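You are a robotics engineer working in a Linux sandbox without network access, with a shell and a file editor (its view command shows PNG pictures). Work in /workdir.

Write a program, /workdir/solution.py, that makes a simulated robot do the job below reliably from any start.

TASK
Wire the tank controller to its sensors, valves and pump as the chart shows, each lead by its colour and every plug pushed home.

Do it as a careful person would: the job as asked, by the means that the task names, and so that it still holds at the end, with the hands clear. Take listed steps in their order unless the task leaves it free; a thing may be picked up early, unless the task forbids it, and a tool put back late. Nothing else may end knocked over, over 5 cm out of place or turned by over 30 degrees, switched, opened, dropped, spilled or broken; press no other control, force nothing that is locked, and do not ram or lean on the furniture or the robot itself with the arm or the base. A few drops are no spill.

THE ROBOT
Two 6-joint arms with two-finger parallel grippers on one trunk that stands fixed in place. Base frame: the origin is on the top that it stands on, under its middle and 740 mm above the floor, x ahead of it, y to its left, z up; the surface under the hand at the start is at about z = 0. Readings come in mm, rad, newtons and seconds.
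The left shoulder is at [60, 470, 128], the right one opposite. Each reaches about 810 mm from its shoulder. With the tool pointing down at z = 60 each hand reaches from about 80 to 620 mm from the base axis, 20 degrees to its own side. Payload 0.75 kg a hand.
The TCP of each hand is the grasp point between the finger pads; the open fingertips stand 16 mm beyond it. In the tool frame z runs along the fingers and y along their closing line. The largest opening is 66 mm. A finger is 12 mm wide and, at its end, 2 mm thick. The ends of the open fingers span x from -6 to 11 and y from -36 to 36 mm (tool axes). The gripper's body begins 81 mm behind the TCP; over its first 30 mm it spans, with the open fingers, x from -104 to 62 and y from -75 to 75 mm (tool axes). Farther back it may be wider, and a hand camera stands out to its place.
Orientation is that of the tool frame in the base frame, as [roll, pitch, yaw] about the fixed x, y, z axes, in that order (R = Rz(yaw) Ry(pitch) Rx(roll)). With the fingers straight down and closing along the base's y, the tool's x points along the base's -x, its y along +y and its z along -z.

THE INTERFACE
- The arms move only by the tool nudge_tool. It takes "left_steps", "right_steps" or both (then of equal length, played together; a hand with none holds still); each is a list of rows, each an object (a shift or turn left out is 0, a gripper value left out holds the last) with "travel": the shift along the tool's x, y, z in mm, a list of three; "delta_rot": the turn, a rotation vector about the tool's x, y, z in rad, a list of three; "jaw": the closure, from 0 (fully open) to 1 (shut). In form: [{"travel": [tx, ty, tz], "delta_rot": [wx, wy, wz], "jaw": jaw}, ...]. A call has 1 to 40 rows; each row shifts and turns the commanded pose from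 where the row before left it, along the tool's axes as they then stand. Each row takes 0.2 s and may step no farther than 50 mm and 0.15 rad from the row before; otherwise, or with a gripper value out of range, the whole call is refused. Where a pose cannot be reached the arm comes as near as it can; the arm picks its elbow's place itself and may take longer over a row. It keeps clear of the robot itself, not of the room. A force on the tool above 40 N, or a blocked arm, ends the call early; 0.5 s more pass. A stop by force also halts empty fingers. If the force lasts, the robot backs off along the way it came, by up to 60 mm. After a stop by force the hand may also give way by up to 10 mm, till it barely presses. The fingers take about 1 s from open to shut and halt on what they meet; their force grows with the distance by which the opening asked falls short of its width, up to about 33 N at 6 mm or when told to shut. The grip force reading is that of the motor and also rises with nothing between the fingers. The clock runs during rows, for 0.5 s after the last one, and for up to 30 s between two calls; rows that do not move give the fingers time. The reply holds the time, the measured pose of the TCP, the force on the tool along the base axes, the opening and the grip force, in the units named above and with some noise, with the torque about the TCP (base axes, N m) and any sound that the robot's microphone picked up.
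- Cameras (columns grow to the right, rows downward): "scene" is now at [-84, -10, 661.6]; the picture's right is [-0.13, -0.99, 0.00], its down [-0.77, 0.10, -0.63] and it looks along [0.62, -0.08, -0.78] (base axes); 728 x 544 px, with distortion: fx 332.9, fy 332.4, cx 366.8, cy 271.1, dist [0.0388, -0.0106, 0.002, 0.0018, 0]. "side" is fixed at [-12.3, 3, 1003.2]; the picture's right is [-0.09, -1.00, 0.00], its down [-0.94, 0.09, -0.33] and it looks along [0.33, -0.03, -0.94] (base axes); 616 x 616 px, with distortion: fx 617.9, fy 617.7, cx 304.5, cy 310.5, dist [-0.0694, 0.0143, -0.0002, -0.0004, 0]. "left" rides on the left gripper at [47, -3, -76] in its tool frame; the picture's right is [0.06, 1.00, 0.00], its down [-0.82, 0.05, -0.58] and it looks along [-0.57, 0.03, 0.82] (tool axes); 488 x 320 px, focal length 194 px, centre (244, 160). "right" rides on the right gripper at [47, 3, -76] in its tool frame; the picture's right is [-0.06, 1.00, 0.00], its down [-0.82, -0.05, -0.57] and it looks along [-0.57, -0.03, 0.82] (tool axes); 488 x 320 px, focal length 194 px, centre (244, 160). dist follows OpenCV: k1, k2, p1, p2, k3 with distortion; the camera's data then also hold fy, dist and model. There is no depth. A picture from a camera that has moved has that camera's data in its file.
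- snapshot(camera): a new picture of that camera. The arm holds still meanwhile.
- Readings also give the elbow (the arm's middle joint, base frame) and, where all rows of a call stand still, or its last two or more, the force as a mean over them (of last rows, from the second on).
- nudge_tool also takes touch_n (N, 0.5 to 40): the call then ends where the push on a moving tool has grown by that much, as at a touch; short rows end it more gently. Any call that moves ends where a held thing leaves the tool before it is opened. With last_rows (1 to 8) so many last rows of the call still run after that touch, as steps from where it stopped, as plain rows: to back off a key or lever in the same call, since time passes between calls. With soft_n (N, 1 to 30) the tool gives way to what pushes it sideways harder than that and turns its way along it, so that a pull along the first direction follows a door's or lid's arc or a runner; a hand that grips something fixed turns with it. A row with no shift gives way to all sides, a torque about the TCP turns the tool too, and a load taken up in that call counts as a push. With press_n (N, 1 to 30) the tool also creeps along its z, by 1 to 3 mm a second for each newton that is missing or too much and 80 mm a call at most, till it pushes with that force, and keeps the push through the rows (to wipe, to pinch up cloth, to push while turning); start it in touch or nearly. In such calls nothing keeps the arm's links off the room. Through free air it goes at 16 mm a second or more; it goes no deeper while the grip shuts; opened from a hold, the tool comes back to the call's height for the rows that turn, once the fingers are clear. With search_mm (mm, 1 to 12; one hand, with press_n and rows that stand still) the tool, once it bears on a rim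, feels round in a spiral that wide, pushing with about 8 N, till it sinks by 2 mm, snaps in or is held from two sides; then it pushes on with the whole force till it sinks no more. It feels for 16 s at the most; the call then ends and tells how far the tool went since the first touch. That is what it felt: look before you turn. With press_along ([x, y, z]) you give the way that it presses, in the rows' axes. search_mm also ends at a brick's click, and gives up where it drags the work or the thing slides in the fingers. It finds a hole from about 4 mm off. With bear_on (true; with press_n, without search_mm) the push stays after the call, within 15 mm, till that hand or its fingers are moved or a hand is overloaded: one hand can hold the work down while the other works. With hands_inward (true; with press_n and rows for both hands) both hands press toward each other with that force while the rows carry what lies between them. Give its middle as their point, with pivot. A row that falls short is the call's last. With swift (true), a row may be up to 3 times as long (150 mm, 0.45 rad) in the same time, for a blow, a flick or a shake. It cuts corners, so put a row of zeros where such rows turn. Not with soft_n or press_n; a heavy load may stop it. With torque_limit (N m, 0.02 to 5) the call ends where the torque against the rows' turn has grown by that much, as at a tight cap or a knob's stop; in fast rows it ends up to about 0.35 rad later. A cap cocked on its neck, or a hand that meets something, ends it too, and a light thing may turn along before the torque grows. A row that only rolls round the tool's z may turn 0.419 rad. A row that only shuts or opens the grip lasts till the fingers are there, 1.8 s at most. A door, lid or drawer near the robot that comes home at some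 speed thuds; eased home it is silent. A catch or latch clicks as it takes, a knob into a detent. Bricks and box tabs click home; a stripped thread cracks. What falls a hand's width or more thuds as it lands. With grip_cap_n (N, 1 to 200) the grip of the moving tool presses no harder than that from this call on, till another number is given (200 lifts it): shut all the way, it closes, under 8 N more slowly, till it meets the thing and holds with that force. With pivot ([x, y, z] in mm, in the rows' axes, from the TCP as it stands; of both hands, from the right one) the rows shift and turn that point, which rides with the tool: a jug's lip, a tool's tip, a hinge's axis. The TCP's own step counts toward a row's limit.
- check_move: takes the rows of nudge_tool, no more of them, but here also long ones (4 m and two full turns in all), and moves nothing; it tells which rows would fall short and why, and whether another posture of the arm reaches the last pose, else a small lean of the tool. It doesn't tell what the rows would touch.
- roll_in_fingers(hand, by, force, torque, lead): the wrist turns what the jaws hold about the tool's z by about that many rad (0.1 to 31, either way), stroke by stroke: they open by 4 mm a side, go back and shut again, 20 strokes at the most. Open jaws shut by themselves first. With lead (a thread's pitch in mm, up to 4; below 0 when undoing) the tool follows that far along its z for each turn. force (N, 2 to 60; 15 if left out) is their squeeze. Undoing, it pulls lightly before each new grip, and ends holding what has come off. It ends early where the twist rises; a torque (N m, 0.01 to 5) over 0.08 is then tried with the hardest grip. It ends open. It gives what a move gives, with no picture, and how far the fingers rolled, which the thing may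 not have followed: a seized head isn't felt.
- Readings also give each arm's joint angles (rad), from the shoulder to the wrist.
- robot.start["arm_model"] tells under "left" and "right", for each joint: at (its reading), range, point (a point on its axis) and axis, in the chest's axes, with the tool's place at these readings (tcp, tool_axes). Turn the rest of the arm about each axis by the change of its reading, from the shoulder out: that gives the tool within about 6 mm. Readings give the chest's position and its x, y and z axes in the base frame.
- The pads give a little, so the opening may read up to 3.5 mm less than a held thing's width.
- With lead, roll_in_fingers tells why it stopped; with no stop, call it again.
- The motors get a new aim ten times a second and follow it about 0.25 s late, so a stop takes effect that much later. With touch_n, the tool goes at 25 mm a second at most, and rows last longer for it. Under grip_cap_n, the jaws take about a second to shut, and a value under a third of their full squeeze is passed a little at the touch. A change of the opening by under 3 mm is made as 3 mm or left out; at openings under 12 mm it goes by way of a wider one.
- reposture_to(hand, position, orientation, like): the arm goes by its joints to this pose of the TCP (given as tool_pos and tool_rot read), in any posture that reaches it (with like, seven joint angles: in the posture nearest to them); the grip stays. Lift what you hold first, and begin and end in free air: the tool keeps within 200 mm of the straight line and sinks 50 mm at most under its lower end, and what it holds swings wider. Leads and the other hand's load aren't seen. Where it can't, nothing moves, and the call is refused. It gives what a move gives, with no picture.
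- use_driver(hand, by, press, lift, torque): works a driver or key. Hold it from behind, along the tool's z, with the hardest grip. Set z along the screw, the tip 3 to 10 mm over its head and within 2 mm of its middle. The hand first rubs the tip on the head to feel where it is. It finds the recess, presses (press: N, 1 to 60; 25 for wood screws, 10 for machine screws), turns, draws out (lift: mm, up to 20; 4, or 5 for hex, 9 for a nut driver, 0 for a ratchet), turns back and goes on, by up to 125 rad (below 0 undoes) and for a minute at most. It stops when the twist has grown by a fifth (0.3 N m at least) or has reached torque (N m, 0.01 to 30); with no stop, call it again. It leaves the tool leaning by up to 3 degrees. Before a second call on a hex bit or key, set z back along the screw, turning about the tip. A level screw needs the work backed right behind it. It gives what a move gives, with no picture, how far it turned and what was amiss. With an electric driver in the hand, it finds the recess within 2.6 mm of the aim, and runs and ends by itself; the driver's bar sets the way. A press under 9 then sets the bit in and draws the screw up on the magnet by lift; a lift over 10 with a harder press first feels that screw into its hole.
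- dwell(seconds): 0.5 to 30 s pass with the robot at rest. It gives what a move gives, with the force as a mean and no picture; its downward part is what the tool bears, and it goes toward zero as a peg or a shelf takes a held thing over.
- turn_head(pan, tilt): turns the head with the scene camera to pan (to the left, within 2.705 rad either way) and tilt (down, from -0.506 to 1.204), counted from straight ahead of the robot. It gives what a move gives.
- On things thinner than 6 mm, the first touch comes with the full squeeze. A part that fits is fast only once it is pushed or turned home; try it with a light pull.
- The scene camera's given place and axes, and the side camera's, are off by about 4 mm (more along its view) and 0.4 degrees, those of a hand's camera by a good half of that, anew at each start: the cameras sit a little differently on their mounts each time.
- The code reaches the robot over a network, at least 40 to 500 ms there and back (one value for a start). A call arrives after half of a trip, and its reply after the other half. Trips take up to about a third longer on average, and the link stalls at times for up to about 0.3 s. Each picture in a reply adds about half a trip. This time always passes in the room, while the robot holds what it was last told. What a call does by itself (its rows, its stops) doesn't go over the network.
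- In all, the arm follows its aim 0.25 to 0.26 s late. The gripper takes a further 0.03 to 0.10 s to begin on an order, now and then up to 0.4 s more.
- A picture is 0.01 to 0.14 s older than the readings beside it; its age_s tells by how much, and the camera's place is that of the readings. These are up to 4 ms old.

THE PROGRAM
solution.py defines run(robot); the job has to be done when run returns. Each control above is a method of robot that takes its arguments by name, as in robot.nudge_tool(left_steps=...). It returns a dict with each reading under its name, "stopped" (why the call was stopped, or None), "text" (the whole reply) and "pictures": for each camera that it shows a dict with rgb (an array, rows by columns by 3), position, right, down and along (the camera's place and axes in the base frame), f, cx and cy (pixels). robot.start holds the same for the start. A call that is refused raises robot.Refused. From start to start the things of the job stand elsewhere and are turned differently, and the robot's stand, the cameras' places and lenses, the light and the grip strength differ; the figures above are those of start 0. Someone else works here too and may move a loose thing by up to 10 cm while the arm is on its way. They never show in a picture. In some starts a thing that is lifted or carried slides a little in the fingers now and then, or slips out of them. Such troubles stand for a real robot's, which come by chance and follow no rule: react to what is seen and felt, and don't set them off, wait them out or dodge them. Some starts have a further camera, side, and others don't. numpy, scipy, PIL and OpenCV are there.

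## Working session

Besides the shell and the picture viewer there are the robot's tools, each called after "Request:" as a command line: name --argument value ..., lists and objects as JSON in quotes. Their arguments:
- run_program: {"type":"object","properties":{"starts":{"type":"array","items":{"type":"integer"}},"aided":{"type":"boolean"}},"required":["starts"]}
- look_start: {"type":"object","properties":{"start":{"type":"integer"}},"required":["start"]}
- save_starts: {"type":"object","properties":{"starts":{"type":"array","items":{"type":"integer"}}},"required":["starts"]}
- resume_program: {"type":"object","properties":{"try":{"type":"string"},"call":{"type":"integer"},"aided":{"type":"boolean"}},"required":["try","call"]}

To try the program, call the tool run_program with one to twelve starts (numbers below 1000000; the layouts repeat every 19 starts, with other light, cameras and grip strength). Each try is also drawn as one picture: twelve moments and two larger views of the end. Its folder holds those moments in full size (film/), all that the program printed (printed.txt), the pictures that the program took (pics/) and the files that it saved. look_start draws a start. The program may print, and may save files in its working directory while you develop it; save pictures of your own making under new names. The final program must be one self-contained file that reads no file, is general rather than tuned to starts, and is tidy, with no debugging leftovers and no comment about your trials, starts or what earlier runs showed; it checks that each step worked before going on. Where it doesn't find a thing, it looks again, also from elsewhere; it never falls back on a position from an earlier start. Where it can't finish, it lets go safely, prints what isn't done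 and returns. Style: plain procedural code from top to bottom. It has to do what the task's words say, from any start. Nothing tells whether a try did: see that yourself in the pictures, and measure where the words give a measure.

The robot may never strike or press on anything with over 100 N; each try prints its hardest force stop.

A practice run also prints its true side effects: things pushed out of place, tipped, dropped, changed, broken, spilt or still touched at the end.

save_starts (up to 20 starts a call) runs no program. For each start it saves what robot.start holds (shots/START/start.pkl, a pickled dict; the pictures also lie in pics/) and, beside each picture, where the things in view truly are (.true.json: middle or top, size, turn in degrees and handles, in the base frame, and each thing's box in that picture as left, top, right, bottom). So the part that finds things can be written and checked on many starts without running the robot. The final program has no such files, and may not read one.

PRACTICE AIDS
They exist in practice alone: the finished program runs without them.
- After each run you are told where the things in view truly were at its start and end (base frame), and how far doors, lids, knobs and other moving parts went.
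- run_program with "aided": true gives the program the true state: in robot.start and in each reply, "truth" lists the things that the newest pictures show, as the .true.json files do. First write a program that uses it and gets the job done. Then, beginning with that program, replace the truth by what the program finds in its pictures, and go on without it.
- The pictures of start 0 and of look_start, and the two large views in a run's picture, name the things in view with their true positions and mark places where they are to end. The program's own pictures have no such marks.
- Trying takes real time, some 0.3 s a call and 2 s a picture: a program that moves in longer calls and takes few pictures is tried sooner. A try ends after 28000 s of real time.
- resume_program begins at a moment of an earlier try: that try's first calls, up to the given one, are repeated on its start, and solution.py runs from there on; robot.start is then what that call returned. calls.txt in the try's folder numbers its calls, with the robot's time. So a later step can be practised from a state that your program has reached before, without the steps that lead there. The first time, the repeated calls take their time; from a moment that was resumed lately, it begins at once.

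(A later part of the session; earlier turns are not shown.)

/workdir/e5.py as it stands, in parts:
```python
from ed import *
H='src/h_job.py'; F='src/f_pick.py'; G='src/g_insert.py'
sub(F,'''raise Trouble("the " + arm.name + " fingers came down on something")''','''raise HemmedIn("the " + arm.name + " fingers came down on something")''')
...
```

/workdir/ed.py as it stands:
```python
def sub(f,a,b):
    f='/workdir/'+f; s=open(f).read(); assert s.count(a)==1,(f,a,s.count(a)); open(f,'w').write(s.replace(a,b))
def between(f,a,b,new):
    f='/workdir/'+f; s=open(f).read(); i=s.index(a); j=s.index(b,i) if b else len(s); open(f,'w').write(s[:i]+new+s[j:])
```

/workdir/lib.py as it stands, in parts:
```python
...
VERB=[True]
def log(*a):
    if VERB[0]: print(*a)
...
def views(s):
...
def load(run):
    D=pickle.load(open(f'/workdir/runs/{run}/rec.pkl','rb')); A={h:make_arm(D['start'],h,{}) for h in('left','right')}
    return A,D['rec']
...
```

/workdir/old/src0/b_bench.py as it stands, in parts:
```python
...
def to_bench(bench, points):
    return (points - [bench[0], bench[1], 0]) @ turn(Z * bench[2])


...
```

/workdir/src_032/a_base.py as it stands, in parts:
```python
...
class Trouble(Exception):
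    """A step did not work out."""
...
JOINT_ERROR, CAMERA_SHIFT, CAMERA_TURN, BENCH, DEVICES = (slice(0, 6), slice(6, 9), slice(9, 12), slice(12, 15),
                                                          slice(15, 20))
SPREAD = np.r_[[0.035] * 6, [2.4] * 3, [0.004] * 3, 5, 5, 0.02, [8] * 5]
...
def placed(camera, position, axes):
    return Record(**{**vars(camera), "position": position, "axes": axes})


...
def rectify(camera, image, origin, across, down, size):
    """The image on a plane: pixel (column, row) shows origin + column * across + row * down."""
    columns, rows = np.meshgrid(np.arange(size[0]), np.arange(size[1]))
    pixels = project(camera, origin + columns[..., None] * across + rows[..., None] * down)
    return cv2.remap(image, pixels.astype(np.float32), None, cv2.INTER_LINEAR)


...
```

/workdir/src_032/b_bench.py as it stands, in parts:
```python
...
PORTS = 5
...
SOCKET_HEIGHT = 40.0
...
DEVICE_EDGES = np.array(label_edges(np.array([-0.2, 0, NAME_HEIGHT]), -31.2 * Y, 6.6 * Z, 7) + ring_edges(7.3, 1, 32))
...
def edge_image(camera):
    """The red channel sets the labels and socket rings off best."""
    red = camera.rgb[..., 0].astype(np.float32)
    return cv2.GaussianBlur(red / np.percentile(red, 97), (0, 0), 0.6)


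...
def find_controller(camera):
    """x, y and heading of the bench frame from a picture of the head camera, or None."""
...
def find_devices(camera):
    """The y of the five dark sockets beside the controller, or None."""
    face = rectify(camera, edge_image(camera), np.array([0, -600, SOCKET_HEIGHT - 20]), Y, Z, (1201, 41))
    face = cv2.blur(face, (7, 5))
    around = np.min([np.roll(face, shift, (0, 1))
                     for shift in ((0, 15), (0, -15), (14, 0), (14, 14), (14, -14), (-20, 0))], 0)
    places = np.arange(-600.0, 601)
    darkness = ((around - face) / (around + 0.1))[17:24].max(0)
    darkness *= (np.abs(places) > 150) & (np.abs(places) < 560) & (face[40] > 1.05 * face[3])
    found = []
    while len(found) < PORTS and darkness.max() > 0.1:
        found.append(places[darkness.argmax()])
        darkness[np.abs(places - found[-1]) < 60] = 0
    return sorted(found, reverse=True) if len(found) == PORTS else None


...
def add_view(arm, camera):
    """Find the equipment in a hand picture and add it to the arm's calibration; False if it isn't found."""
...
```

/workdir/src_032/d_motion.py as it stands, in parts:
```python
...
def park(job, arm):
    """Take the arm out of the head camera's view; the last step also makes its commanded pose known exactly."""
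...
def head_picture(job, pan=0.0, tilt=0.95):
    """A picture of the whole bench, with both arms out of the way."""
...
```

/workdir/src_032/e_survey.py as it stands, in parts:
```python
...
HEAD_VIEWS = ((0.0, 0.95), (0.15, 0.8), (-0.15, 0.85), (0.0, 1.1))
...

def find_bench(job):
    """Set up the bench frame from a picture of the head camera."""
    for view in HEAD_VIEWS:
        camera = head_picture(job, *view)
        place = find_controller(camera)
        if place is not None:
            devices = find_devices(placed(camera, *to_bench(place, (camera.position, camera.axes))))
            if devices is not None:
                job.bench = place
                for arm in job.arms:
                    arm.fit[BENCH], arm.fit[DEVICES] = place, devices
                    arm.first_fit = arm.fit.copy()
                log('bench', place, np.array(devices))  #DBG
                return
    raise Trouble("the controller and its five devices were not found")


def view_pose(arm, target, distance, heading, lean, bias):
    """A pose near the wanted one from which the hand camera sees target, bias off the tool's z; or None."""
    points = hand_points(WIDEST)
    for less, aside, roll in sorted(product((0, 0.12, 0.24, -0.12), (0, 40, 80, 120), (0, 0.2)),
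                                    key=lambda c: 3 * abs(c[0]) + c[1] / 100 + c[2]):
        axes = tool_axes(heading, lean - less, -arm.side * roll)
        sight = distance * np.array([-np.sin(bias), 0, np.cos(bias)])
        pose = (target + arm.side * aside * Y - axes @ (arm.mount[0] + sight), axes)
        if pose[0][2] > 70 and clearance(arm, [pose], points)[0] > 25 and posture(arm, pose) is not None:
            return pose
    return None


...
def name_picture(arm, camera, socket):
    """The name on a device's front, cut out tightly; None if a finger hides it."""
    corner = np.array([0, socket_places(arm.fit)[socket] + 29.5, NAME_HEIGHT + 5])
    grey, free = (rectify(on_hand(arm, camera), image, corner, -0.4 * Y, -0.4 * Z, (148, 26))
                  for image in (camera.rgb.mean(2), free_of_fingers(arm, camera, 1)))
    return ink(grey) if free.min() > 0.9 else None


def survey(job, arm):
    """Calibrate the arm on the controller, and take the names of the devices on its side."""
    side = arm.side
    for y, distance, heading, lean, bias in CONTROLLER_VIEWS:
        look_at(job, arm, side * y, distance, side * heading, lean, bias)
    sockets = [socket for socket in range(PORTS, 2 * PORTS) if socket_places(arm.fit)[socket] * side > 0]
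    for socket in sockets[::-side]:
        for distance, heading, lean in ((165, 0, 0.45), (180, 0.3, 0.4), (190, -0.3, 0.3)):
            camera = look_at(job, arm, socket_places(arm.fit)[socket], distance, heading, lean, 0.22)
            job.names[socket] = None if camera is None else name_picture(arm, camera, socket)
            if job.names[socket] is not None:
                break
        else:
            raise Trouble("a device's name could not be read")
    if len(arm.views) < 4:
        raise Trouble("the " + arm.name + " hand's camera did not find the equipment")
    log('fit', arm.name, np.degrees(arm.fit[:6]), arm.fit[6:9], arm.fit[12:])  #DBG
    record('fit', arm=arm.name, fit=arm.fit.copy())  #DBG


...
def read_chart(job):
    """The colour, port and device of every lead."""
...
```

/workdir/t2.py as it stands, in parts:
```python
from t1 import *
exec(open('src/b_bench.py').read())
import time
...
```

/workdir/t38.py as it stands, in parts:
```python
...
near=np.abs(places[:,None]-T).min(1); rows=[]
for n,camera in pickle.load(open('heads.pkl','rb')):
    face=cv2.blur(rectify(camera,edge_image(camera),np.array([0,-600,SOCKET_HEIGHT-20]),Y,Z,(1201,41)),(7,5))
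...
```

```bash
cd /workdir && cat src/f_pick.py src/g_insert.py
```

```text
# ---------------------------------------------------------------- picking up a plug

PAD_MIDDLE, FINGER_END = 2.5, 16.0
LEAN = 0.26
HELD_WIDTH = 13.6
USUAL_HOLD = Record(centre=np.array([PAD_MIDDLE, 0, 10.0]), axis=tool_axes(0, LEAN).T @ X)

PLACES_ALONG = {0: 0, -4: 0.7, 3: 1.5, 13: 8, -16: 9}

# Ways to take a plug, with what speaks against each: lean, roll, place along the plug, opening,
# height of the fingertips over the mat, and half a turn of the hand.
GRASPS = [Record(lean=lean, roll=roll, along=along, opening=opening, floor=floor, flip=flip, cost=sum(costs))
          for (lean, roll, along, opening, floor, flip), costs in (
              zip(*choice) for choice in product(
                  ((LEAN, 0), (0.17, 1), (0.4, 1.5), (0.0, 6)), ((0, 0), (0.15, 1), (-0.15, 1), (0.3, 3), (-0.3, 3)),
                  PLACES_ALONG.items(), ((28, 0), (21, 0.8)), ((0, 0), (3.5, 2)),
                  ((0, 0), (np.pi, 10))))]


def backed_off(pose, distance):
    return shifted(pose, -distance * pose[1][:, 2])


def grasp_pose(plug, grasp):
    """The tool's pose for a grasp, or None if the pads would not reach down to the axis of a plug on the mat."""
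    axes = tool_axes(heading_of(plug) + grasp.flip, grasp.lean + np.cos(grasp.flip) * plug.axis[2], grasp.roll)
    tips = np.concatenate([finger_corners(grasp.opening, side)[:4] for side in (1, -1)]) - [PAD_MIDDLE, 0, FINGER_END]
    lowest = grasp.floor - (tips @ axes[2]).min()
    if BARREL_RADIUS - lowest < 1.5:
        return None
    overlap = min((plug.centre[2] - lowest) / -axes[2, 2], 7)
    return plug.centre + grasp.along * plug.axis - axes @ [PAD_MIDDLE, 0, FINGER_END - overlap], axes


def crowding(plug, grasp, clutter):
    """How much of other leads lies where the fingers come down and close."""
    if clutter is None:
        return 0
    across = np.linspace(BARREL_RADIUS + 2, grasp.opening / 2 + 4, 5)
    spots = np.array([(grasp.along + u, side * v, 0) for u in (-8, -4, 0, 4, 8) for v in across for side in (1, -1)])
    covered = clutter.shows(spots @ turn(Z * heading_of(plug)).T + plug.centre * [1, 1, 0] + 2.5 * Z).reshape(-1, 2)
    sides = np.minimum(covered.mean(0) * 6, 1)
    return np.inf if clutter.covers[grasp.along] else sides.sum() * (2 if grasp.floor else 5) + 12 * sides.min()


def plan_grasp(arm, plug, clutter=None, tried=()):
    """The best grasp that the arm can make, or None."""
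    crowd = {}
    for grasp in GRASPS:
        key = grasp.along, grasp.opening, grasp.floor
        crowd[key] = crowd[key] if key in crowd else crowding(plug, grasp, clutter) + 4 * tried.count(key)
    reachable = {}
    for cost, grasp in sorted(((g.cost + crowd[g.along, g.opening, g.floor], g) for g in GRASPS), key=lambda c: c[0]):
        pose, key = grasp_pose(plug, grasp), (grasp.lean, grasp.roll, grasp.flip)
        if pose is None or cost == np.inf:
            continue
        poses = [backed_off(pose, distance) for distance in (0, 15, 35, 90)]
        if key not in reachable:
            reachable[key] = posture(arm, poses[0]) is not None and posture(arm, poses[-1]) is not None
        if reachable[key] and clearance(arm, poses, hand_points(grasp.opening)).min() > 3.5:
            return Record(**{**vars(grasp), "cost": cost, "pose": pose})
    return None


def clutter_around(camera, images, plug, colour):
    """Which points show anything of a lead but this plug, and which leads cover the places to take it."""
    leads = np.max(list(images.values()), 0) * beside_plug(camera, plug)
    return Record(shows=lambda points: (sample(leads, project(camera, points)) > 0.45) * (points[:, 0] < -2),
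                  covers={along: cover_of(camera, images, plug, colour, along) for along in PLACES_ALONG})


def look_at_plug(job, arm, colour, plug, reach):
    """The plug near its expected place as the hand camera sees it, and the clutter around it.

    It is found by its colour and placed by its edges; in the hand's shadow the edges alone have to do.
    """
    camera, images = look_down(job, arm, plug.centre)
    found = find_plugs(camera, images[colour], plug.centre[:2] - reach, plug.centre[:2] + reach, plug.centre[2])
    found = [other for other in found if other.score > 0.45]
    record('plug', arm=arm.name, camera=camera, fit=arm.fit.copy(), colour=colour, expected=plug, found=found)  #DBG
    expected = plug
    plug = min(found, key=lambda other: np.linalg.norm(other.centre - expected.centre) - 100 * other.score,
               default=expected)
    shifts = np.mgrid[-6:6.1:0.5, -6:6.1:0.5, 0:1].reshape(3, -1).T
    turns = np.radians(np.arange(-12, 13, 2))[:, None] * Z
    rough = plug  #DBG
    sharp = max((search_plug(camera, guess, shifts, turns) for guess in (expected, plug)
                 if np.linalg.norm(guess.centre - plug.centre) < 16), key=lambda other: other.score)
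    sharp = fit_plug(camera, sharp, np.array([3, 3, 0.7, 0.02, 0.02, 0.2]))
    if sharp.score > 0.6:
        sight = camera.position - sharp.centre
        plug = changed(sharp, np.r_[sight / sight[2] * max(BARREL_RADIUS - sharp.centre[2], 0), 0, 0, 0])
    elif not found:
        raise Trouble("the " + colour + " plug is not where it was")
    log('  seen', colour, plug.centre, round(np.degrees(heading_of(plug)), 1), 'rough %.2f fit %.2f' % (rough.score if found else 0, sharp.score), 'tilt %.1f' % np.degrees(plug.axis[2]), plug.centre - rough.centre)  #DBG
    return plug, clutter_around(camera, images, plug, colour)


def plug_in_hand(arm, picture):
    """Where the plug sits between the fingers, in the tool frame, or None if that isn't clear."""
    camera = in_tool(arm, picture)
    for around, along, up, pitch in ((arm.holding, 3, 2, 6), (USUAL_HOLD, 12, 6, 26)):
        shifts = np.mgrid[-along:along + 0.1:0.5, -0.7:0.8:0.7, -up:up + 0.1:1].reshape(3, -1).T
        hold = search_plug(camera, around, shifts, np.radians(np.arange(-pitch, pitch + 1, 2))[:, None] * Y)
        s = hold.score  #DBG
        hold = fit_plug(camera, hold, np.array([4, 1, 4, 0.01, 0.1, 0.01]))
        log('  in hand', hold.centre, 'lean %.1f yaw %.1f score %.2f %.2f' % (np.degrees(np.arcsin(hold.axis[2])), np.degrees(hold.axis[1]), s, hold.score), 'tip', pin_end(hold))  #DBG
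        if hold.score > 0.7:
            return hold
    return None


def held_plug(arm):
    """The plug in the fingers, in the bench frame."""
    position, axes = true_pose(arm)
    return Record(centre=position + axes @ arm.holding.centre, axis=axes @ arm.holding.axis)


def close_on(job, arm, pose, opening, plug):
    """Come down along the fingers to a pose and shut them on the plug there."""
    above = backed_off(pose, 18)
    travel(job, arm, above, opening, 0)
    settle(job, arm, above, FINGER_END * Z, [1.5, 1.5, 3])
    move(job, arm, pose, step=6, free=False)
    position, axes = true_pose(arm)
    log('  down', (position - pose[0]).round(1))  #DBG
    if np.linalg.norm(position - pose[0]) > 9:
        move(job, arm, backed_off(pose, 45), free=False)
        raise HemmedIn("the " + arm.name + " fingers came down on something")
    send(job, arm, [], 0, rest=1)
    arm.holding = Record(centre=axes.T @ (plug.centre - position) * [1, 0, 1],
                         axis=unit(axes.T @ plug.axis * [1, 0, 1]))


def let_go(job, arm, opening=26.0):
    """Open the fingers where they are and draw them back."""
    for _ in range(3):
        send(job, arm, [], opening, rest=1)
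        if arm.opening > opening - 5:
            break
    arm.holding = None
    move(job, arm, backed_off(true_pose(arm), 45))


def drags_cable(job, arm, picture):
    """Whether a cable is pinched with the held plug: unlike one on the mat, it stays in view when the hand moves."""
    start, sides = true_pose(arm), cables_beside(arm, picture)
    inward = 1 if start[0][0] < -110 else -0.7
    for shift in ((14 * inward, 22, 5), (30 * inward, -16, 10), (0, -26, 5)):
        pose = shifted(start, shift)
        if sides.any() and posture(arm, pose) is not None and clearance(arm, [pose], hand_points(HELD_WIDTH))[0] > 10:
            move(job, arm, pose)
            sides &= cables_beside(arm, hand_picture(job, arm))
            record('beside', arm=arm.name, camera=hand_picture(job, arm), sides=sides.copy()); log('  beside', sides)  #DBG
    return sides.sum() == 1


def pick_up(job, arm, colour, plug, history):
    """Look at the plug from above, close in, take it and lift it.

    Tells whether it sits in the fingers as it should; a plug that comes up tangled is a trouble.
    A stiff cable can hold the pin up off the mat: that shows only in the hand, and is kept in the history.
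    """
    clutter, tried = None, history.grasps
    for distance, reach in ((90, 110), (35, 25), (0, 0)):
        grasp = plan_grasp(arm, plug, clutter, tried)
        if grasp is None:
            raise HemmedIn("the fingers cannot get at the " + colour + " plug", clutter and clutter.covers[0])
        log('  grasp', {k: round(float(v), 2) for k, v in vars(grasp).items() if k != 'pose'}, clutter and clutter.covers[0])  #DBG
        if distance:
            travel(job, arm, backed_off(grasp.pose, distance), WIDEST if distance > 50 else grasp.opening,
                   0 if clutter else 95)
            plug, clutter = look_at_plug(job, arm, colour, plug, reach)
            plug.axis = turn(Z * heading_of(plug)) @ turn(-Y * history.pitch * (plug.centre[2] > 10)) @ X
    tried.append((grasp.along, grasp.opening, grasp.floor))
    arm.picked_at = plug
    close_on(job, arm, backed_off(grasp.pose, 0 if grasp.floor else -1), grasp.opening, plug)
    if arm.opening > 4:
        move(job, arm, backed_off(grasp.pose, 40))
    log('  holding', arm.opening, arm.holding.centre, round(np.degrees(np.arcsin(arm.holding.axis[2])), 1))  #DBG
    if arm.opening < 4:
        raise Trouble("the " + colour + " plug was missed")
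    if abs(grasp.along) > 6 or abs(arm.opening - HELD_WIDTH) > 1.2:
        raise Trouble("the " + colour + " plug was not taken by its barrel alone")
    if grasp.flip:
        return False
    camera, images = look_down(job, arm, plug.centre)
    record('lifted', arm=arm.name, camera=camera, fit=arm.fit.copy(), colour=colour, holding=arm.holding)  #DBG
    arm.holding = plug_in_hand(arm, camera) or arm.holding
    covered = cover_of(camera, images, held_plug(arm), colour, grasp.along)
    if covered or (len(tried) < 5 and drags_cable(job, arm, camera)):
        raise Trouble("a cable came up with the " + colour + " plug")
    history.pitch = np.clip(held_plug(arm).axis[2], 0, 0.3)
    return -0.05 < arm.holding.axis[2] < 0.43


def lay_down_pose(arm, spot, heading):
    """The tool's pose that lays the held plug on the mat."""
    hold = arm.holding
    flip = np.pi * (hold.axis[0] > 0)
    axes = tool_axes(heading + flip, np.clip(np.arctan(-hold.axis[2] / hold.axis[0]), -0.1, 0.45))
    position = np.r_[spot, BARREL_RADIUS + 0.5] - axes @ hold.centre
    return raised((position, axes), FINGER_END + 2)


def lay_down(job, arm, spots):
    """Lay the held plug on the first of these spots that the arm can get to."""
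    for spot, heading in spots:
        pose = lay_down_pose(arm, spot, heading)
        poses = [pose, backed_off(pose, 45)]
        if all(posture(arm, each) is not None for each in poses) and clearance(arm, poses, hand_points(26)).min() > 6:
            log('  lay down', spot, heading)  #DBG
            travel(job, arm, poses[1], height=70)
            move(job, arm, pose, step=12, free=False)
            let_go(job, arm)
            return
    raise Trouble("there is no room to lay the plug down")


# ---------------------------------------------------------------- freeing a plug that is hemmed in

CABLE_OPENING = 20.0


def cable_pose(arm, stretch, shift):
    """The tool's pose with its fingertips on the mat around a cable, such that it can also go by shift; or None."""
    points = hand_points(CABLE_OPENING)
    for roll, lean, flip in product((0, 0.15, -0.15, 0.28, -0.28), (0.1, 0.25), (0, np.pi)):
        axes = tool_axes(heading_of(stretch) + flip, lean, roll)
        pose = (stretch.centre * [1, 1, 0] - axes @ [PAD_MIDDLE, 0, FINGER_END - 1], axes)
        poses = [backed_off(shifted(pose, share * shift), distance) for share in (0, 0.5, 1) for distance in (0, 60)]
        if all(clearance(arm, [each], points)[0] > 6 and posture(arm, each) is not None for each in poses):
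            return pose
    return None


def shifts_of(lengths):
    return np.array([length * turn(Z * a) @ X for length in lengths for a in np.arange(16) * np.pi / 8])


def pulls(stretches, end, room, anchors):
    """Ways to draw a cable's end to where there is room without tugging at its seated end: cost, stretch and shift."""
    shifts = shifts_of((60, 90, 130, 180))
    slacks = [lengths_along(stretches, anchor) for anchor in anchors]
    for stretch, trail, *slack in zip(stretches, lengths_along(stretches, end), *slacks):
        targets = stretch.centre + shifts
        spans = np.linalg.norm((targets - end)[:, :2], axis=1) + 0.01
        ways = (targets - end) * [1, 1, 0] / spans[:, None]
        ends = end + np.maximum(spans - trail, 0)[:, None] * ways
        gaps = np.min([room(ends + along * ways) for along in (-25, 0, 20)], 0)
        costs = trail / 20 + np.linalg.norm(shifts, axis=1) / 10 - np.minimum(gaps, 32) - 20 * stretch.score
        costs += 0.6 * np.maximum(45 + trail - spans, 0) + 0.8 * np.maximum(ends[:, 0] + 55, 0)
        swept = stretch.centre + np.linspace(0, 1, 40)[:, None, None] * shifts
        costs += ((room(swept) < 4) * np.where(swept[..., 0] > -115, 18, 5)).max(0)
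        good = (spans > np.linalg.norm(stretch.centre - end) + 30) & (np.abs(targets[:, 0] + 175) < 115)
        for anchor, length in zip(anchors, slack):
            good &= np.linalg.norm((targets - anchor)[:, :2], axis=1) < length
        if trail > 35 and stretch.score > 0.3:
            yield from ((cost, stretch, shift) for cost, shift in zip(costs[good], shifts[good]))


def shoves(stretches, plug, anchors):
    """Ways to move a cable sideways off a plug without tugging at its seated ends: cost, stretch to take and shift."""
    shifts = shifts_of((35, 50, 70))
    for stretch in stretches:
        trail = np.linalg.norm((stretch.centre - plug.centre)[:2])
        targets = stretch.centre + shifts
        gaps = np.abs(np.cross(stretch.axis, shifts)[:, 2]) * (1 - trail / 160) - BARREL_RADIUS
        costs = trail / 8 + np.linalg.norm(shifts, axis=1) / 10 - np.minimum(gaps, 32) - 20 * stretch.score + 15
        over_own_cable = unit(plug.centre - stretch.centre) @ plug.axis > 0.93
        costs += 22 * over_own_cable
        good = (gaps > 10) & (targets[:, 0] < -25)
        good &= np.linalg.norm(targets - plug.centre, axis=1) > max(trail, 50) - 10
        for anchor in anchors:
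            good &= np.linalg.norm(targets - anchor, axis=1) < 1.1 * np.linalg.norm(stretch.centre - anchor) + 6
        if trail > 35 and stretch.score > 0.3:
            yield from ((cost, stretch, shift) for cost, shift in zip(costs[good], shifts[good]))


def drag(job, arm, start, shift):
    """Move the shut hand in short legs; where a taut cable holds it back, slacken that cable again."""
    count = int(np.linalg.norm(shift) / 22) + 1
    for leg in range(count + 1):
        goal = shifted(start, shift * leg / count)
        move(job, arm, goal, step=12, free=False)
        log('  drag', (true_pose(arm)[0] - goal[0]).round(1))  #DBG
        if arm.stopped or np.linalg.norm(true_pose(arm)[0] - goal[0]) > 6.5:
            move(job, arm, shifted(start, shift * max(leg - 3, 0) / count), free=False)
            raise Trouble("a cable holds the " + arm.name + " hand back")


def pull_cable(job, arm, colour, stretch, shift):
    """Take a cable where the hand camera sees it, and move it along the mat."""
    travel(job, arm, backed_off(cable_pose(arm, stretch, shift), 55), WIDEST)
    camera, images = look_down(job, arm, stretch.centre)
    found = [other for other in find_stretches(camera, images, colour, stretch.centre - 30, stretch.centre + 30)
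             if other.score > 0.3]
    record('cable', arm=arm.name, camera=camera, fit=arm.fit.copy(), colour=colour, expected=stretch, found=found)  #DBG
    found.sort(key=lambda other: np.linalg.norm(other.centre - stretch.centre) - 40 * other.score)
    pose = cable_pose(arm, found[0], shift) if found else None
    if pose is None:
        raise Trouble("the " + colour + " cable cannot be taken")
    close_on(job, arm, pose, CABLE_OPENING, found[0])
    log('  PULL', found[0].centre, shift, arm.opening)  #DBG
    try:
        drag(job, arm, shifted(pose, 10 * Z), shift)
    finally:
        let_go(job, arm, CABLE_OPENING)


# ---------------------------------------------------------------- pushing a plug home

HOME_DEPTH = 8.3
# The force of each push, and how deep the pin has to be in for it.
PUSHES = ((18, 0.2), (24, 1.4), (29, 2.4), (34, 2.4))


def socket_place(arm, socket):
    return np.array([0, socket_places(arm.fit)[socket], SOCKET_HEIGHT])


def pin_pose(hold, place, roll, depth):
    """The tool's pose with the held plug square to the socket at this place, and its pin so far past the face."""
    axes = tool_axes(0, np.arctan2(hold.axis[2], -hold.axis[0]), roll)
    axes = turn(np.cross(axes @ hold.axis, X)) @ axes
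    return place + depth * X - axes @ pin_end(hold), axes


def plan_insertion(arm, hold, socket):
    """The roll about the plug's axis with which the arm can push it home, or None."""
    place = socket_place(arm, socket)
    toward = np.sign(place[1] + arm.fit[BENCH][1] - arm.points[0, 1])
    if hold.axis[0] > -0.8:
        return None
    for roll, bend in ((0, 0.9), (0.15, 0.9), (0.3, 0.8), (0.42, 0.6)):
        home = pin_pose(hold, place, toward * roll, HOME_DEPTH)
        if (all(posture(arm, shifted(home, -back * X), bend=bend) is not None for back in (0, 42))
                and clearance(arm, [home], hand_points(22))[0] > 1.5):
            return toward * roll
    return None


def socket_in_view(arm, picture, socket, plug):
    """Where the arm has to aim for the socket, going by a picture taken close to it with this plug in the way."""
    camera = on_hand(arm, picture)
    mask = free_of_fingers(arm, picture, 2) * beside_plug(camera, plug)
    match = match_edges(camera, mask, arm.fit, [socket], 6, np.array([1.2] * 3 + [0.004] * 3))
    place = socket_place(arm, socket)
    seen = camera.position + turn(-match.change[3:]) @ (place - camera.position - match.change[:3])
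    log('  socket', (seen - place).round(1), len(match.pixels), round(match.share, 2))  #DBG
    return seen if match.share > 0.6 and len(match.pixels) > 15 else place


def pin_depth(arm, place):
    return (pin_end(held_plug(arm)) - place)[0]


def press(job, arm, start, end, forces):
    """Push along x with these forces in turn, while the joints go from start to end.

    The joints are soft, so each is commanded ahead by its share of the load over its stiffness.
    """
    give = forward(arm, start)[2][:3].T @ (turn(Z * arm.fit[BENCH][2]) @ X) / STIFFNESS
    lead = lead_of(arm, start, arm.way)
    send(job, arm, [start + min(force / 20, 1) * (end - start) + lead + force * give for force in forces])


def pulse(force):
    return [0.6 * force, 0.8 * force, force, force, force, 0.6 * force, 8]


def relax(job, arm):
    arm.way = 0 * arm.way
    send(job, arm, [arm.joints + lead_of(arm, arm.joints, arm.way)])


def push_home(job, arm, place, roll):
    """Push lightly; if the pin goes in, push ever harder until the plug snaps, and once more to seat it fully."""
    def rep(tag):  #DBG
        log('   ', tag, pin_end(held_plug(arm)) - place, np.degrees(held_plug(arm).axis[1:]), 'F', arm.force, 'w', arm.opening, 'SNAP' * arm.snapped)  #DBG
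    start, end = arm.joints, trace(arm, [pin_pose(arm.holding, place, roll, HOME_DEPTH)])
    if end is None:
        raise Trouble("the " + arm.name + " arm cannot push the plug home")
    rep('entry')  #DBG
    press(job, arm, start, end[0], [4, 8, 10])
    rep('10N')  #DBG
    for force, depth in PUSHES:
        if not arm.snapped and not depth < pin_depth(arm, place) < HOME_DEPTH + 2:
            break
        press(job, arm, start, end[0], pulse(force))
        rep('push %d' % force)  #DBG
        if arm.snapped:
            press(job, arm, start, end[0], pulse(max(force, 23)))
            rep('push %d' % force)  #DBG
            break
    relax(job, arm)


def comes_out(job, arm, place):
    """Pull straight at a plug with a moderate force at most; tells whether it has left its socket."""
    start = arm.joints
    for force in (6, 9, 12, 15, 18, 22):
        if pin_depth(arm, place) > -2.5:
            press(job, arm, start, start, [-force] * 2)
            log('  tug', force, pin_end(held_plug(arm)) - place, arm.force)  #DBG
    relax(job, arm)
    return pin_depth(arm, place) < -1


def insert(job, arm, colour, socket):
    """Carry the held plug to the socket, push it home and let go; if it does not snap, draw it out and try anew."""
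    place, roll = socket_place(arm, socket), plan_insertion(arm, arm.holding, socket)
    travel(job, arm, shifted(pin_pose(arm.holding, place, roll, -26), 28 * Z), height=75)
    arm.snapped = jammed = False
    for attempt in range(5):
        move(job, arm, pin_pose(arm.holding, place, roll, -32 if attempt % 2 else -24), step=10)
        if arm.opening < 4:
            raise Trouble("the " + colour + " plug slipped out")
        picture = hand_picture(job, arm)
        record('hold', arm=arm.name, camera=picture, fit=arm.fit.copy(), colour=colour, socket=socket, holding=arm.holding)  #DBG
        hold = plug_in_hand(arm, picture)
        if hold is None and attempt == 0:
            continue
        if hold is None and attempt > 1:
            break
        arm.holding = hold or arm.holding
        place, roll = socket_in_view(arm, picture, socket, held_plug(arm)), plan_insertion(arm, arm.holding, socket)
        if roll is None:
            raise Trouble("the " + colour + " plug has shifted in the fingers")
        if jammed:
            # A cable may hang before the socket: come down close to the face to push it out of the way.
            for depth, rise in ((-40, 0), (-40, 28), (-5, 28), (-5, -9)):
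                move(job, arm, shifted(pin_pose(arm.holding, place, roll, depth), rise * Z), step=10)
        move(job, arm, pin_pose(arm.holding, place, roll, -9), step=6)
        before = pin_pose(arm.holding, place, roll, -3.5)
        move(job, arm, before, step=3)
        settle(job, arm, before, pin_end(arm.holding), [2, 0.7, 0.8])
        move(job, arm, pin_pose(arm.holding, place, roll, 1.5), step=2.5, free=False)
        push_home(job, arm, place, roll)
        jammed = pin_depth(arm, place) > 1
        record('home' if arm.snapped else 'miss', arm=arm.name, camera=hand_picture(job, arm), fit=arm.fit.copy(), colour=colour, socket=socket, holding=arm.holding, place=place)  #DBG
        if arm.snapped or (jammed and not comes_out(job, arm, place)):
            job.seated[socket] = colour
            let_go(job, arm, 22)
            return
        log('  MISS')  #DBG
    move(job, arm, pin_pose(arm.holding, place, roll, -24), step=10)
    raise Trouble("the " + colour + " plug does not go into its socket")


def look_at_socket(job, arm, colour, socket):
    """The socket's place and how far its plug stands out beyond home, or None if the plug isn't there."""
    place, roll = socket_place(arm, socket), plan_insertion(arm, USUAL_HOLD, socket) or 0.0
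    found = None
    for distance, back in ((50, 0), (60, 25)):
        above = backed_off(pin_pose(USUAL_HOLD, place, roll, HOME_DEPTH - back), distance)
        travel(job, arm, above, 50, height=0 if true_pose(arm)[0][2] < 130 else 130, rest=1)
        camera, images = look_down(job, arm, place - 70 * X)
        plug = Record(centre=place + (HOME_DEPTH - PIN_END) * X, axis=X)
        seen = socket_in_view(arm, camera, socket, plug)
        plug.centre += seen - place
        record('check', arm=arm.name, camera=camera, fit=arm.fit.copy(), colour=colour, socket=socket, plug=plug)  #DBG
        if colour_shares(camera, images, plug)[colour] < 0.2:
            continue
        fitted = search_plug(camera, plug, np.mgrid[-8:2.1:0.5, -1:1.1:0.5, 0:1].reshape(3, -1).T, [0 * Z])
        fitted = fit_plug(camera, fitted, np.array([3, 0.7, 0.1, 0.01, 0.02, 0.02]))
        log('  check', colour, socket, fitted.centre - plug.centre, round(fitted.score, 2), round(colour_shares(camera, images, plug)[colour], 2))  #DBG
        if fitted.score > 0.55:
            return seen, (plug.centre - fitted.centre)[0]
        found = seen, 0.0
    return found


def push_again(job, arm, socket, place, out):
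    """Take hold of a plug that stands out of its socket and push it home; one that sticks is put in anew."""
    roll = plan_insertion(arm, USUAL_HOLD, socket)
    if roll is None:
        raise Trouble("the " + arm.name + " arm cannot get at the seated plug")
    plug = Record(centre=place + (HOME_DEPTH - PIN_END - out) * X, axis=X)
    close_on(job, arm, pin_pose(USUAL_HOLD, place, roll, HOME_DEPTH - out), 24, plug)
    arm.snapped = False
    try:
        if out > 3.5 and comes_out(job, arm, place):
            colour = job.seated.pop(socket)
            move(job, arm, pin_pose(arm.holding, place, roll, -24), step=10)
            insert(job, arm, colour, socket)
        else:
            push_home(job, arm, place, roll)
    finally:
        if arm.holding and socket in job.seated:
            let_go(job, arm, 22)
```

```bash
cd /workdir && cat ed.py t36.py; ls runs | tail -20; head -60 runs/032_start77/log.txt
```

```text
def sub(f,a,b):
    f='/workdir/'+f; s=open(f).read(); assert s.count(a)==1,(f,a,s.count(a)); open(f,'w').write(s.replace(a,b))
def between(f,a,b,new):
    f='/workdir/'+f; s=open(f).read(); i=s.index(a); j=s.index(b,i) if b else len(s); open(f,'w').write(s[:i]+new+s[j:])
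exec(open('lib.py').read())
from PIL import Image
def pic(path):
    d=json.load(open(path.replace('.png','.json'))); d['rgb']=np.array(Image.open(path).convert('RGB')); return make_camera(d)
if __name__=='__main__':
    c=pic('runs/032_start77/pics/005_scene.png'); pl=find_controller(c); print(pl); b=inb(pl,c)
    print(find_devices(b))
    im=gam(rectify(b,b.rgb,np.array([0,420,110.]),-.6*Y,-.6*Z,(1500,200)))
    A,R=load('032_start77'); V=[r['camera'] for r in R if r['kind']=='view' and r['arm']=='left'][-2:]
    row=np.hstack([cv2.resize(gam(v.rgb),(750,492)) for v in V])
    cv2.imwrite('v/a.png',np.vstack([im,row]))
026_start71
026_start72
026_start73
027_start73
028_start73
029_start73
030_start73
031_start73
032_start74
032_start75
032_start76
032_start77
032_start78
032_start79
032_start80
032_start81
032_start82
032_start83
032_start84
032_start85
   5.3 bench [426. -72.   0.] [ 320.  157. -201. -303. -403.]
  12.2 view left 359 0.9 [ 0.   0.2  0.  -0.   0.  -0. ]
  17.1 view left 231 0.86 [-0.  0. -0. -0. -0. -0.]
  21.4 view left 255 1.0 [-0.  0. -0. -0. -0. -0.]
  24.9 view left 156 1.0 [-0. -0. -0.  0. -0.  0.]
  27.2 view left 172 0.83 [-0.  0. -0. -0. -0. -0.]
  29.5 view left 215 0.85 [-0. -0. -0.  0. -0.  0.]
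  32.8 view left 65 0.66 [-0.7 -0.2 -0.1  0.  -0.   0. ]
  35.2 view left 55 0.96 [-0.3 -0.5 -0.1  0.  -0.   0. ]
  35.2 fit left [ 0.6  0.5 -0.8 -0.2 -3.3  2.7] [-1.4 -0.7 -0.8] [ 429.3  -74.2   -0.   319.9  157.3 -200.5 -303.  -403. ]
  44.4 view right 347 0.9 [ -6.3 -12.3  -4.5   0.   -0.    0. ]
  50.2 view right 237 1.0 [-0.  0. -0. -0. -0. -0.]
  54.5 view right 252 1.0 [-0. -0. -0.  0. -0.  0.]
  57.4 view right 156 1.0 [-0. -0. -0.  0. -0.  0.]
  59.8 view right 222 1.0 [-0. -0. -0.  0. -0.  0.]
  62.6 view right 222 0.99 [-0.  -0.5 -0.2  0.  -0.   0. ]
  65.3 view right 156 1.0 [-0.1  0.  -0.  -0.  -0.  -0. ]
  68.1 view right 104 1.0 [-0.2  0.2  0.  -0.  -0.  -0. ]
  68.1 fit right [ 0.8  0.4  0.  -4.7  1.2 -0.7] [-3.6 -2.2  4.2] [ 419.3  -77.4   -0.   320.   157.6 -200.  -299.9 -399.4]
  72.4 chart [1 2 0 3 4] [2 0 3 1 4] 
 [[0.3 0.2 0.9 0.5 0.3]
 [0.7 0.2 0.3 0.3 0.3]
 [0.3 0.2 0.6 0.9 0.4]
 [0.5 0.2 0.3 0.3 0.3]
 [0.3 0.2 0.3 0.4 0.8]]
  72.4 connect green 7 [(array([-37., 344.,   7.]), 87, np.float64(0.86)), (array([ -38., -138.,    7.]), -87, np.float64(0.81))]
  72.4   grasp {'lean': 0.26, 'roll': 0.15, 'along': 0.0, 'opening': 28.0, 'floor': 0.0, 'flip': 0.0, 'cost': 1.0} None
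  80.8   seen green [ -38.8 -139.5    7.5] -89.3 rough 1.00 fit 0.75 tilt 1.2 [ 0.2 -0.5  0. ]
  80.8   grasp {'lean': 0.26, 'roll': 0.15, 'along': 0.0, 'opening': 28.0, 'floor': 0.0, 'flip': 0.0, 'cost': 1.0} None
  82.9   seen green [ -38.3 -139.3    7.5] -90.4 rough 0.98 fit 0.79 tilt 1.4 [-0.   1.7  0. ]
  82.9   grasp {'lean': 0.26, 'roll': 0.15, 'along': 0.0, 'opening': 28.0, 'floor': 0.0, 'flip': 0.0, 'cost': 1.0} None
  84.8   settle [ 1.  -2.6 -1.1]
  85.8   settle [ 0.7 -2.1 -1.6]
  86.8   settle [ 0.9 -0.1  0.7]
  88.3   down [-0.9 -0.1 -0.3]
  91.2   holding 13.5 [ 2.6  0.  11.2] 14.9
  91.2   in hand [ 3.3  0.3 11.4] lean 14.3 yaw -0.2 score 0.56 0.76 tip [-23.1   0.2  18.1]
  98.0   in hand [ 3.6  0.3 10.9] lean 14.7 yaw -0.5 score 0.69 0.85 tip [-22.7   0.   17.8]
  98.0   socket [-0.4 -0.   0.3] 38 1.0
 101.3   settle [-0.2 -0.2 -0.1]
 102.7     entry [ 0.2 -0.4 -0.4] [ 0.3 -0. ] F [-4.7 -2.8 -0.9] w 13.5 
 104.0     10N [ 4.3 -0.3 -0.5] [ 0.3 -0.1] F [-11.6  -0.9  -1.9] w 13.5 
 106.2    TEXT ['heard: snap']
 106.2     push 18 [ 9.1 -0.5 -0.4] [-0.3  0.1] F [-1.6  1.7 -3.7] w 13.5 SNAP
 108.3     push 18 [ 9.2 -0.4 -0.5] [-0.3  0.1] F [-4.4  0.9  2.2] w 13.5 SNAP
 117.3 connect green 0 [(array([-56., 211.,   7.]), 75, np.float64(0.86))]
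 117.3   grasp {'lean': 0.26, 'roll': 0.0, 'along': 0.0, 'opening': 28.0, 'floor': 0.0, 'flip': 0.0, 'cost': 0.0} None
 122.0   seen green [-54.6 212.4   7.5] 74.1 rough 1.00 fit 0.71 tilt 10.7 [ 0.4 -1.1  0. ]
 122.0   grasp {'lean': 0.26, 'roll': 0.0, 'along': 0.0, 'opening': 28.0, 'floor': 0.0, 'flip': 0.0, 'cost': 0.0} None
 124.1   seen green [-54.9 212.8   7.5] 73.6 rough 1.00 fit 0.79 tilt 0.5 [-0.8 -1.7  0. ]
 124.1   grasp {'lean': 0.26, 'roll': 0.0, 'along': 0.0, 'opening': 28.0, 'floor': 0.0, 'flip': 0.0, 'cost': 0.0} None
 126.1   settle [ 0.  -0.2  1.1]
 127.6   down [ 0.5 -0.9  1.2]
 130.3   holding 13.5 [ 2.1  0.  10.3] 14.9
 130.3   in hand [ 1.1 -0.2 10. ] lean 14.6 yaw -0.1 score 0.61 0.84 tip [-25.2  -0.3  16.9]
 136.7   in hand [ 0.9 -0.2 10.7] lean 13.8 yaw 0.1 score 0.73 0.84 tip [-25.5  -0.1  17.1]
 136.7   socket [ 0.7 -0.2 -0.4] 44 1.0
 140.0   settle [-0.4 -0.7 -0.5]
 141.0   settle [-0.3 -0.8 -0.5]
 142.0   settle [-0.2 -0.9 -0.5]
```

```bash
cd /workdir && cat > t39.py <<'E'
exec(open('lib.py').read())
VERB[0]=False
import sys
for run in sys.argv[1:]:
    A,R=load(run)
    b=[l for l in open(f'runs/{run}/log.txt') if ' bench ' in l][0]
    import re
    dev=[float(x) for x in re.findall(r'\[([^\]]*)\]',b)[1].split()]
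    bench=[r for r in R if r['kind']=='scene'][0]['bench']
    out=[]
    for h,a in A.items():
        a.fit[BENCH],a.fit[DEVICES]=bench,dev; a.first_fit=a.fit.copy()
        V=[r['camera'] for r in R if r['kind']=='view' and r['arm']==h]
        for k,c in enumerate(V):
            ok=add_view(a,c)
            if k>=5:
                out.append((h[0],np.bincount(a.views[-1][1].owners,minlength=10)[5:].tolist() if ok else None))
    print(run,out,flush=True)
E
time python3 t39.py 032_start77 032_start74 032_start75 032_start76 032_start78 032_start79 032_start80 032_start81 032_start82 032_start83 032_start84 032_start85
```

```text
032_start77 [('l', [50, 13, 0, 0, 0]), ('l', None), ('l', [52, 3, 0, 0, 0]), ('r', [0, 0, 52, 50, 18]), ('r', [0, 0, 52, 52, 52]), ('r', [0, 0, 0, 52, 52])]
032_start74 [('l', [52, 52, 0, 0, 0]), ('l', [52, 52, 0, 0, 0]), ('r', [0, 0, 52, 51, 27]), ('r', [0, 0, 52, 52, 52]), ('r', [0, 0, 0, 52, 52])]
032_start75 [('l', [46, 51, 0, 0, 0]), ('l', [52, 52, 0, 0, 0]), ('r', [0, 0, 52, 52, 31]), ('r', [0, 0, 52, 52, 52]), ('r', [0, 0, 4, 52, 52])]
032_start76 [('l', [52, 52, 0, 0, 0]), ('l', [52, 52, 0, 0, 0]), ('r', [0, 0, 52, 52, 42]), ('r', [0, 0, 52, 52, 52]), ('r', [0, 0, 4, 52, 52])]
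032_start78 [('l', [52, 52, 0, 0, 0]), ('l', [52, 52, 0, 0, 0]), ('r', [0, 0, 52, 52, 26]), ('r', [0, 0, 52, 52, 52]), ('r', [0, 0, 2, 52, 52])]
032_start79 [('l', [48, 52, 0, 0, 0]), ('l', [52, 52, 0, 0, 0]), ('r', [0, 0, 52, 52, 29]), ('r', [0, 0, 52, 52, 52]), ('r', [0, 0, 0, 52, 52])]
032_start80 [('l', [49, 52, 0, 0, 0]), ('l', [52, 52, 0, 0, 0]), ('r', [0, 0, 51, 52, 27]), ('r', [0, 0, 52, 51, 52]), ('r', [0, 0, 1, 52, 52])]
032_start81 [('l', [52, 52, 0, 0, 0]), ('l', [52, 52, 0, 0, 0]), ('r', [0, 0, 52, 52, 23]), ('r', [0, 0, 52, 52, 52]), ('r', [0, 0, 2, 52, 52])]
032_start82 [('l', [52, 52, 0, 0, 0]), ('l', [52, 52, 0, 0, 0]), ('r', [0, 0, 50, 51, 41]), ('r', [0, 0, 52, 52, 52]), ('r', [0, 0, 2, 52, 51])]
032_start83 [('l', [50, 52, 0, 0, 0]), ('l', [52, 52, 0, 0, 0]), ('r', [0, 0, 52, 52, 34]), ('r', [0, 0, 52, 52, 52]), ('r', [0, 0, 4, 52, 52])]
032_start84 [('l', [51, 52, 0, 0, 0]), ('l', [52, 52, 0, 0, 0]), ('r', [0, 0, 52, 52, 22]), ('r', [0, 0, 52, 52, 52]), ('r', [0, 0, 1, 52, 52])]
032_start85 [('l', [52, 52, 0, 0, 0]), ('l', [52, 52, 0, 0, 0]), ('r', [0, 0, 52, 52, 28]), ('r', [0, 0, 52, 52, 52]), ('r', [0, 0, 1, 52, 52])]
real	2m0.057s
user	2m11.408s
sys	0m2.148s
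```

```bash
cd /workdir && cat > t40.py <<'E'
exec(open('lib.py').read())
T=np.array([320,200,-200,-300,-400]); places=np.arange(-600.,601)
near=np.abs(places[:,None]-T).min(1)
for n,camera in pickle.load(open('heads.pkl','rb')):
    face=cv2.blur(rectify(camera,edge_image(camera),np.array([0,-600,SOCKET_HEIGHT-20]),Y,Z,(1201,41)),(7,5))
    around=np.min([np.roll(face,s,(0,1)) for s in ((0,15),(0,-15),(14,0),(14,14),(14,-14),(-20,0))],0)
    d=((around-face)/(around+.1))[17:24].max(0); ok=(np.abs(places)>150)&(np.abs(places)<560)
    w=cv2.blur(face,(51,1)); ratio=w[36:].max(0)/w[3]
    pk=[np.argmax(d*(np.abs(places-t)<9)) for t in T]; g=d*ok*(near>25)*(ratio>1.05); f=np.argmax(g)
    print(n,d[pk],ratio[pk],'false',g[f].round(2),places[f])
E
python3 t40.py
```

```text
025_start47 [0.44 0.47 0.49 0.48 0.47] [1.43 1.32 1.33 1.36 1.41] false 0.16 -347.0
025_start52 [0.43 0.45 0.47 0.46 0.45] [1.4  1.52 1.47 1.43 1.33] false 0.2 -349.0
025_start53 [0.51 0.52 0.53 0.53 0.52] [1.46 1.62 1.4  1.47 1.48] false 0.19 -352.0
025_start54 [0.52 0.51 0.5  0.53 0.47] [1.34 1.55 1.34 1.51 1.57] false 0.18 152.0
025_start56 [0.52 0.51 0.53 0.49 0.52] [1.44 1.47 1.34 1.42 1.49] false 0.17 -353.0
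025_start58 [0.53 0.5  0.45 0.48 0.44] [1.44 1.36 1.45 1.49 1.52] false 0.23 -251.0
026_start64 [0.49 0.5  0.5  0.48 0.46] [1.46 1.46 1.4  1.39 1.29] false 0.23 -249.0
026_start66 [0.48 0.49 0.47 0.47 0.45] [1.33 1.49 1.36 1.48 1.43] false 0.18 151.0
026_start71 [0.49 0.52 0.48 0.48 0.48] [1.43 1.5  1.47 1.5  1.56] false 0.2 -352.0
026_start73 [0.52 0.51 0.53 0.52 0.52] [1.42 1.37 1.51 1.52 1.48] false 0.22 -353.0
027_start73 [0.52 0.51 0.53 0.52 0.52] [1.42 1.37 1.51 1.52 1.48] false 0.22 -353.0
032_start74 [0.48 0.48 0.47 0.48 0.47] [1.48 1.51 1.48 1.45 1.43] false 0.17 153.0
032_start75 [0.52 0.53 0.54 0.55 0.5 ] [1.56 1.56 1.53 1.5  1.5 ] false 0.2 -349.0
032_start76 [0.45 0.47 0.42 0.45 0.42] [1.28 1.41 1.57 1.54 1.48] false 0.22 -248.0
032_start77 [0.58 0.56 0.53 0.52 0.5 ] [1.26 1.23 1.27 1.26 1.22] false 0.25 -252.0
032_start79 [0.46 0.45 0.39 0.43 0.41] [1.4  1.4  1.36 1.42 1.49] false 0.24 -249.0
032_start82 [0.5  0.51 0.5  0.46 0.49] [1.43 1.45 1.46 1.42 1.34] false 0.25 -355.0
015_start0/ [0.48 0.54 0.49 0.48 0.47] [1.44 1.35 1.52 1.45 1.41] false 0.2 -248.0
025_start49 [0.52 0.52 0.51 0.47 0.49] [1.32 1.32 1.44 1.4  1.45] false 0.24 -253.0
025_start51 [0.5  0.49 0.51 0.5  0.49] [1.34 1.46 1.52 1.44 1.52] false 0.2 -352.0
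025_start55 [0.51 0.51 0.54 0.5  0.52] [1.41 1.33 1.36 1.42 1.46] false 0.18 -349.0
025_start57 [0.46 0.47 0.47 0.45 0.45] [1.41 1.37 1.33 1.46 1.55] false 0.18 -253.0
025_start60 [0.46 0.45 0.41 0.47 0.46] [1.43 1.46 1.53 1.45 1.41] false 0.22 -249.0
025_start61 [0.48 0.48 0.5  0.51 0.51] [1.56 1.65 1.39 1.44 1.33] false 0.23 -350.0
```

```bash
cd /workdir && cat > e6.py <<'E'
from ed import *
sub('src/b_bench.py','''    darkness *= (np.abs(places) > 150) & (np.abs(places) < 560) & (face[40] > 1.05 * face[3])
    found = []
    while len(found) < PORTS and darkness.max() > 0.1:''','''    wide = cv2.blur(face, (51, 1))
    under_a_label = wide[36:].max(0) > wide[3]
    darkness *= (np.abs(places) > 150) & (np.abs(places) < 560) & under_a_label
    found = []
    while len(found) < PORTS and darkness.max() > 0.2:''')
between('src/e_survey.py','def find_bench(job):','def view_pose','''def find_bench(job, view):
    """Set up the bench frame from a picture of the head camera, and begin the arms' calibration anew."""
    job.bench = np.zeros(3)
    camera = head_picture(job, *view)
    place = find_controller(camera)
    devices = None if place is None else find_devices(placed(camera, *to_bench(place, (camera.position, camera.axes))))
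    if devices is None:
        raise Trouble("the controller and its five devices were not found")
    job.bench = place
    for arm in job.arms:
        arm.first_fit = np.zeros(len(SPREAD))
        arm.first_fit[BENCH], arm.first_fit[DEVICES] = place, devices
        arm.fit, arm.views = arm.first_fit.copy(), []
    log('bench', place, np.array(devices))  #DBG


''')
sub('src/e_survey.py','''            job.names[socket] = None if camera is None else name_picture(arm, camera, socket)
''','''            is_there = camera is not None and (arm.views[-1][1].owners == socket).sum() > 0.6 * len(DEVICE_EDGES)
            job.names[socket] = name_picture(arm, camera, socket) if is_there else None
''')
sub('src/e_survey.py','''raise Trouble("a device's name could not be read")''','''raise Trouble("a device's socket and name were not found")''')
s=open('src/e_survey.py').read()
s+='''

def find_wires(job):
    """Survey the bench and read the chart; where that fails, start over from another view."""
    for view in HEAD_VIEWS:
        try:
            find_bench(job, view)
            for arm in job.arms:
                survey(job, arm)
                park(job, arm)
            return read_chart(job)
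        except Trouble as trouble:
            log('TROUBLE in survey', trouble)  #DBG
            reason = trouble
    raise reason
'''
open('src/e_survey.py','w').write(s)
sub('src/h_job.py','''        find_bench(job)
        for arm in job.arms:
            survey(job, arm)
            park(job, arm)
        wires = read_chart(job)
''','''        wires = find_wires(job)
''')
E
python3 e6.py && cat > t41.py <<'E'
exec(open('lib.py').read())
for n,camera in pickle.load(open('heads.pkl','rb')):
    d=find_devices(camera); print(n,None if d is None else np.array(d)-[320,200,-200,-300,-400])
E
python3 t41.py; for r in runs/02[456]_start* runs/032_start*; do [ -f $r/log.txt ] && awk -v r=$r '/ connect [a-z]+ [0-9] /{k=$3" "$4; c[k]++} END{m=0; for(k in c) if(c[k]>m) m=c[k]; printf "%s:%d ", substr(r,6), m}' $r/log.txt; done
```

```text
025_start47 [-7. -5.  3.  5.  5.]
025_start52 [-2. -1.  1.  2.  1.]
025_start53 [ 3.  1. -1. -2. -3.]
025_start54 [ 1. -2.  2.  4.  5.]
025_start56 [ 4.  4. -2. -4. -4.]
025_start58 [1. 0. 1. 0. 1.]
026_start64 [-3. -1.  2.  2.  3.]
026_start66 [-2. -2.  2.  3.  4.]
026_start71 [ 4.  2. -1. -2. -2.]
026_start73 [-1. -1. -2. -2. -1.]
027_start73 [-1. -1. -2. -2. -1.]
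032_start74 [ 1.  1. -3. -3. -2.]
032_start75 [-3. -2.  1.  2.  2.]
032_start76 [-1. -1.  4.  6.  7.]
032_start77 [ 0. -1. -1. -3. -3.]
032_start79 [-3. -2.  2.  3.  5.]
032_start82 [ 2.  0. -1. -5. -3.]
015_start0/ [-1. -1.  3.  3.  5.]
025_start49 [ 2.  1. -1. -1. -2.]
025_start51 [ 1.  1.  0.  0. -2.]
025_start55 [-3. -1.  2.  4.  4.]
025_start57 [ 0.  0. -1. -1. -1.]
025_start60 [-1. -1.  2.  2.  2.]
025_start61 [-2. -1.  0.  0. -1.]
024_start32:1 024_start34:17 024_start36:3 024_start37:2 024_start40:5 024_start41:5 024_start42:5 024_start43:3 024_start44:2 024_start46:1 024_start48:3 024_start69:5 025_start47:3 025_start49:5 025_start51:5 025_start52:3 025_start53:4 025_start54:5 025_start55:3 025_start56:6 025_start57:2 025_start58:2 025_start60:3 025_start61:2 032_start74:2 032_start75:2 032_start76:1 032_start77:18 032_start78:10 032_start79:5 032_start80:5 032_start81:5 032_start82:3 032_start83:2 032_start84:2 032_start85:7 
```

```bash
cd /workdir && python3 build.py 200 && cat >> solution.py <<'E'
_fd=find_devices; _n=[0]
def find_devices(c):
    d=_fd(c); _n[0]+=1; log('devices',d)
    if _n[0]==1: d[1]=157.0
    return d
E
tail -8 solution.py
```

```text
1841 lines
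    except Exception: log(traceback.format_exc()); print('EXCEPTION',traceback.format_exc()[-300:])
    finally: pickle.dump(dict(rec=REC,start={k:v for k,v in robot.start.items()}),open('rec.pkl','wb'))
CAP=200
_fd=find_devices; _n=[0]
def find_devices(c):
    d=_fd(c); _n[0]+=1; log('devices',d)
    if _n[0]==1: d[1]=157.0
    return d
```

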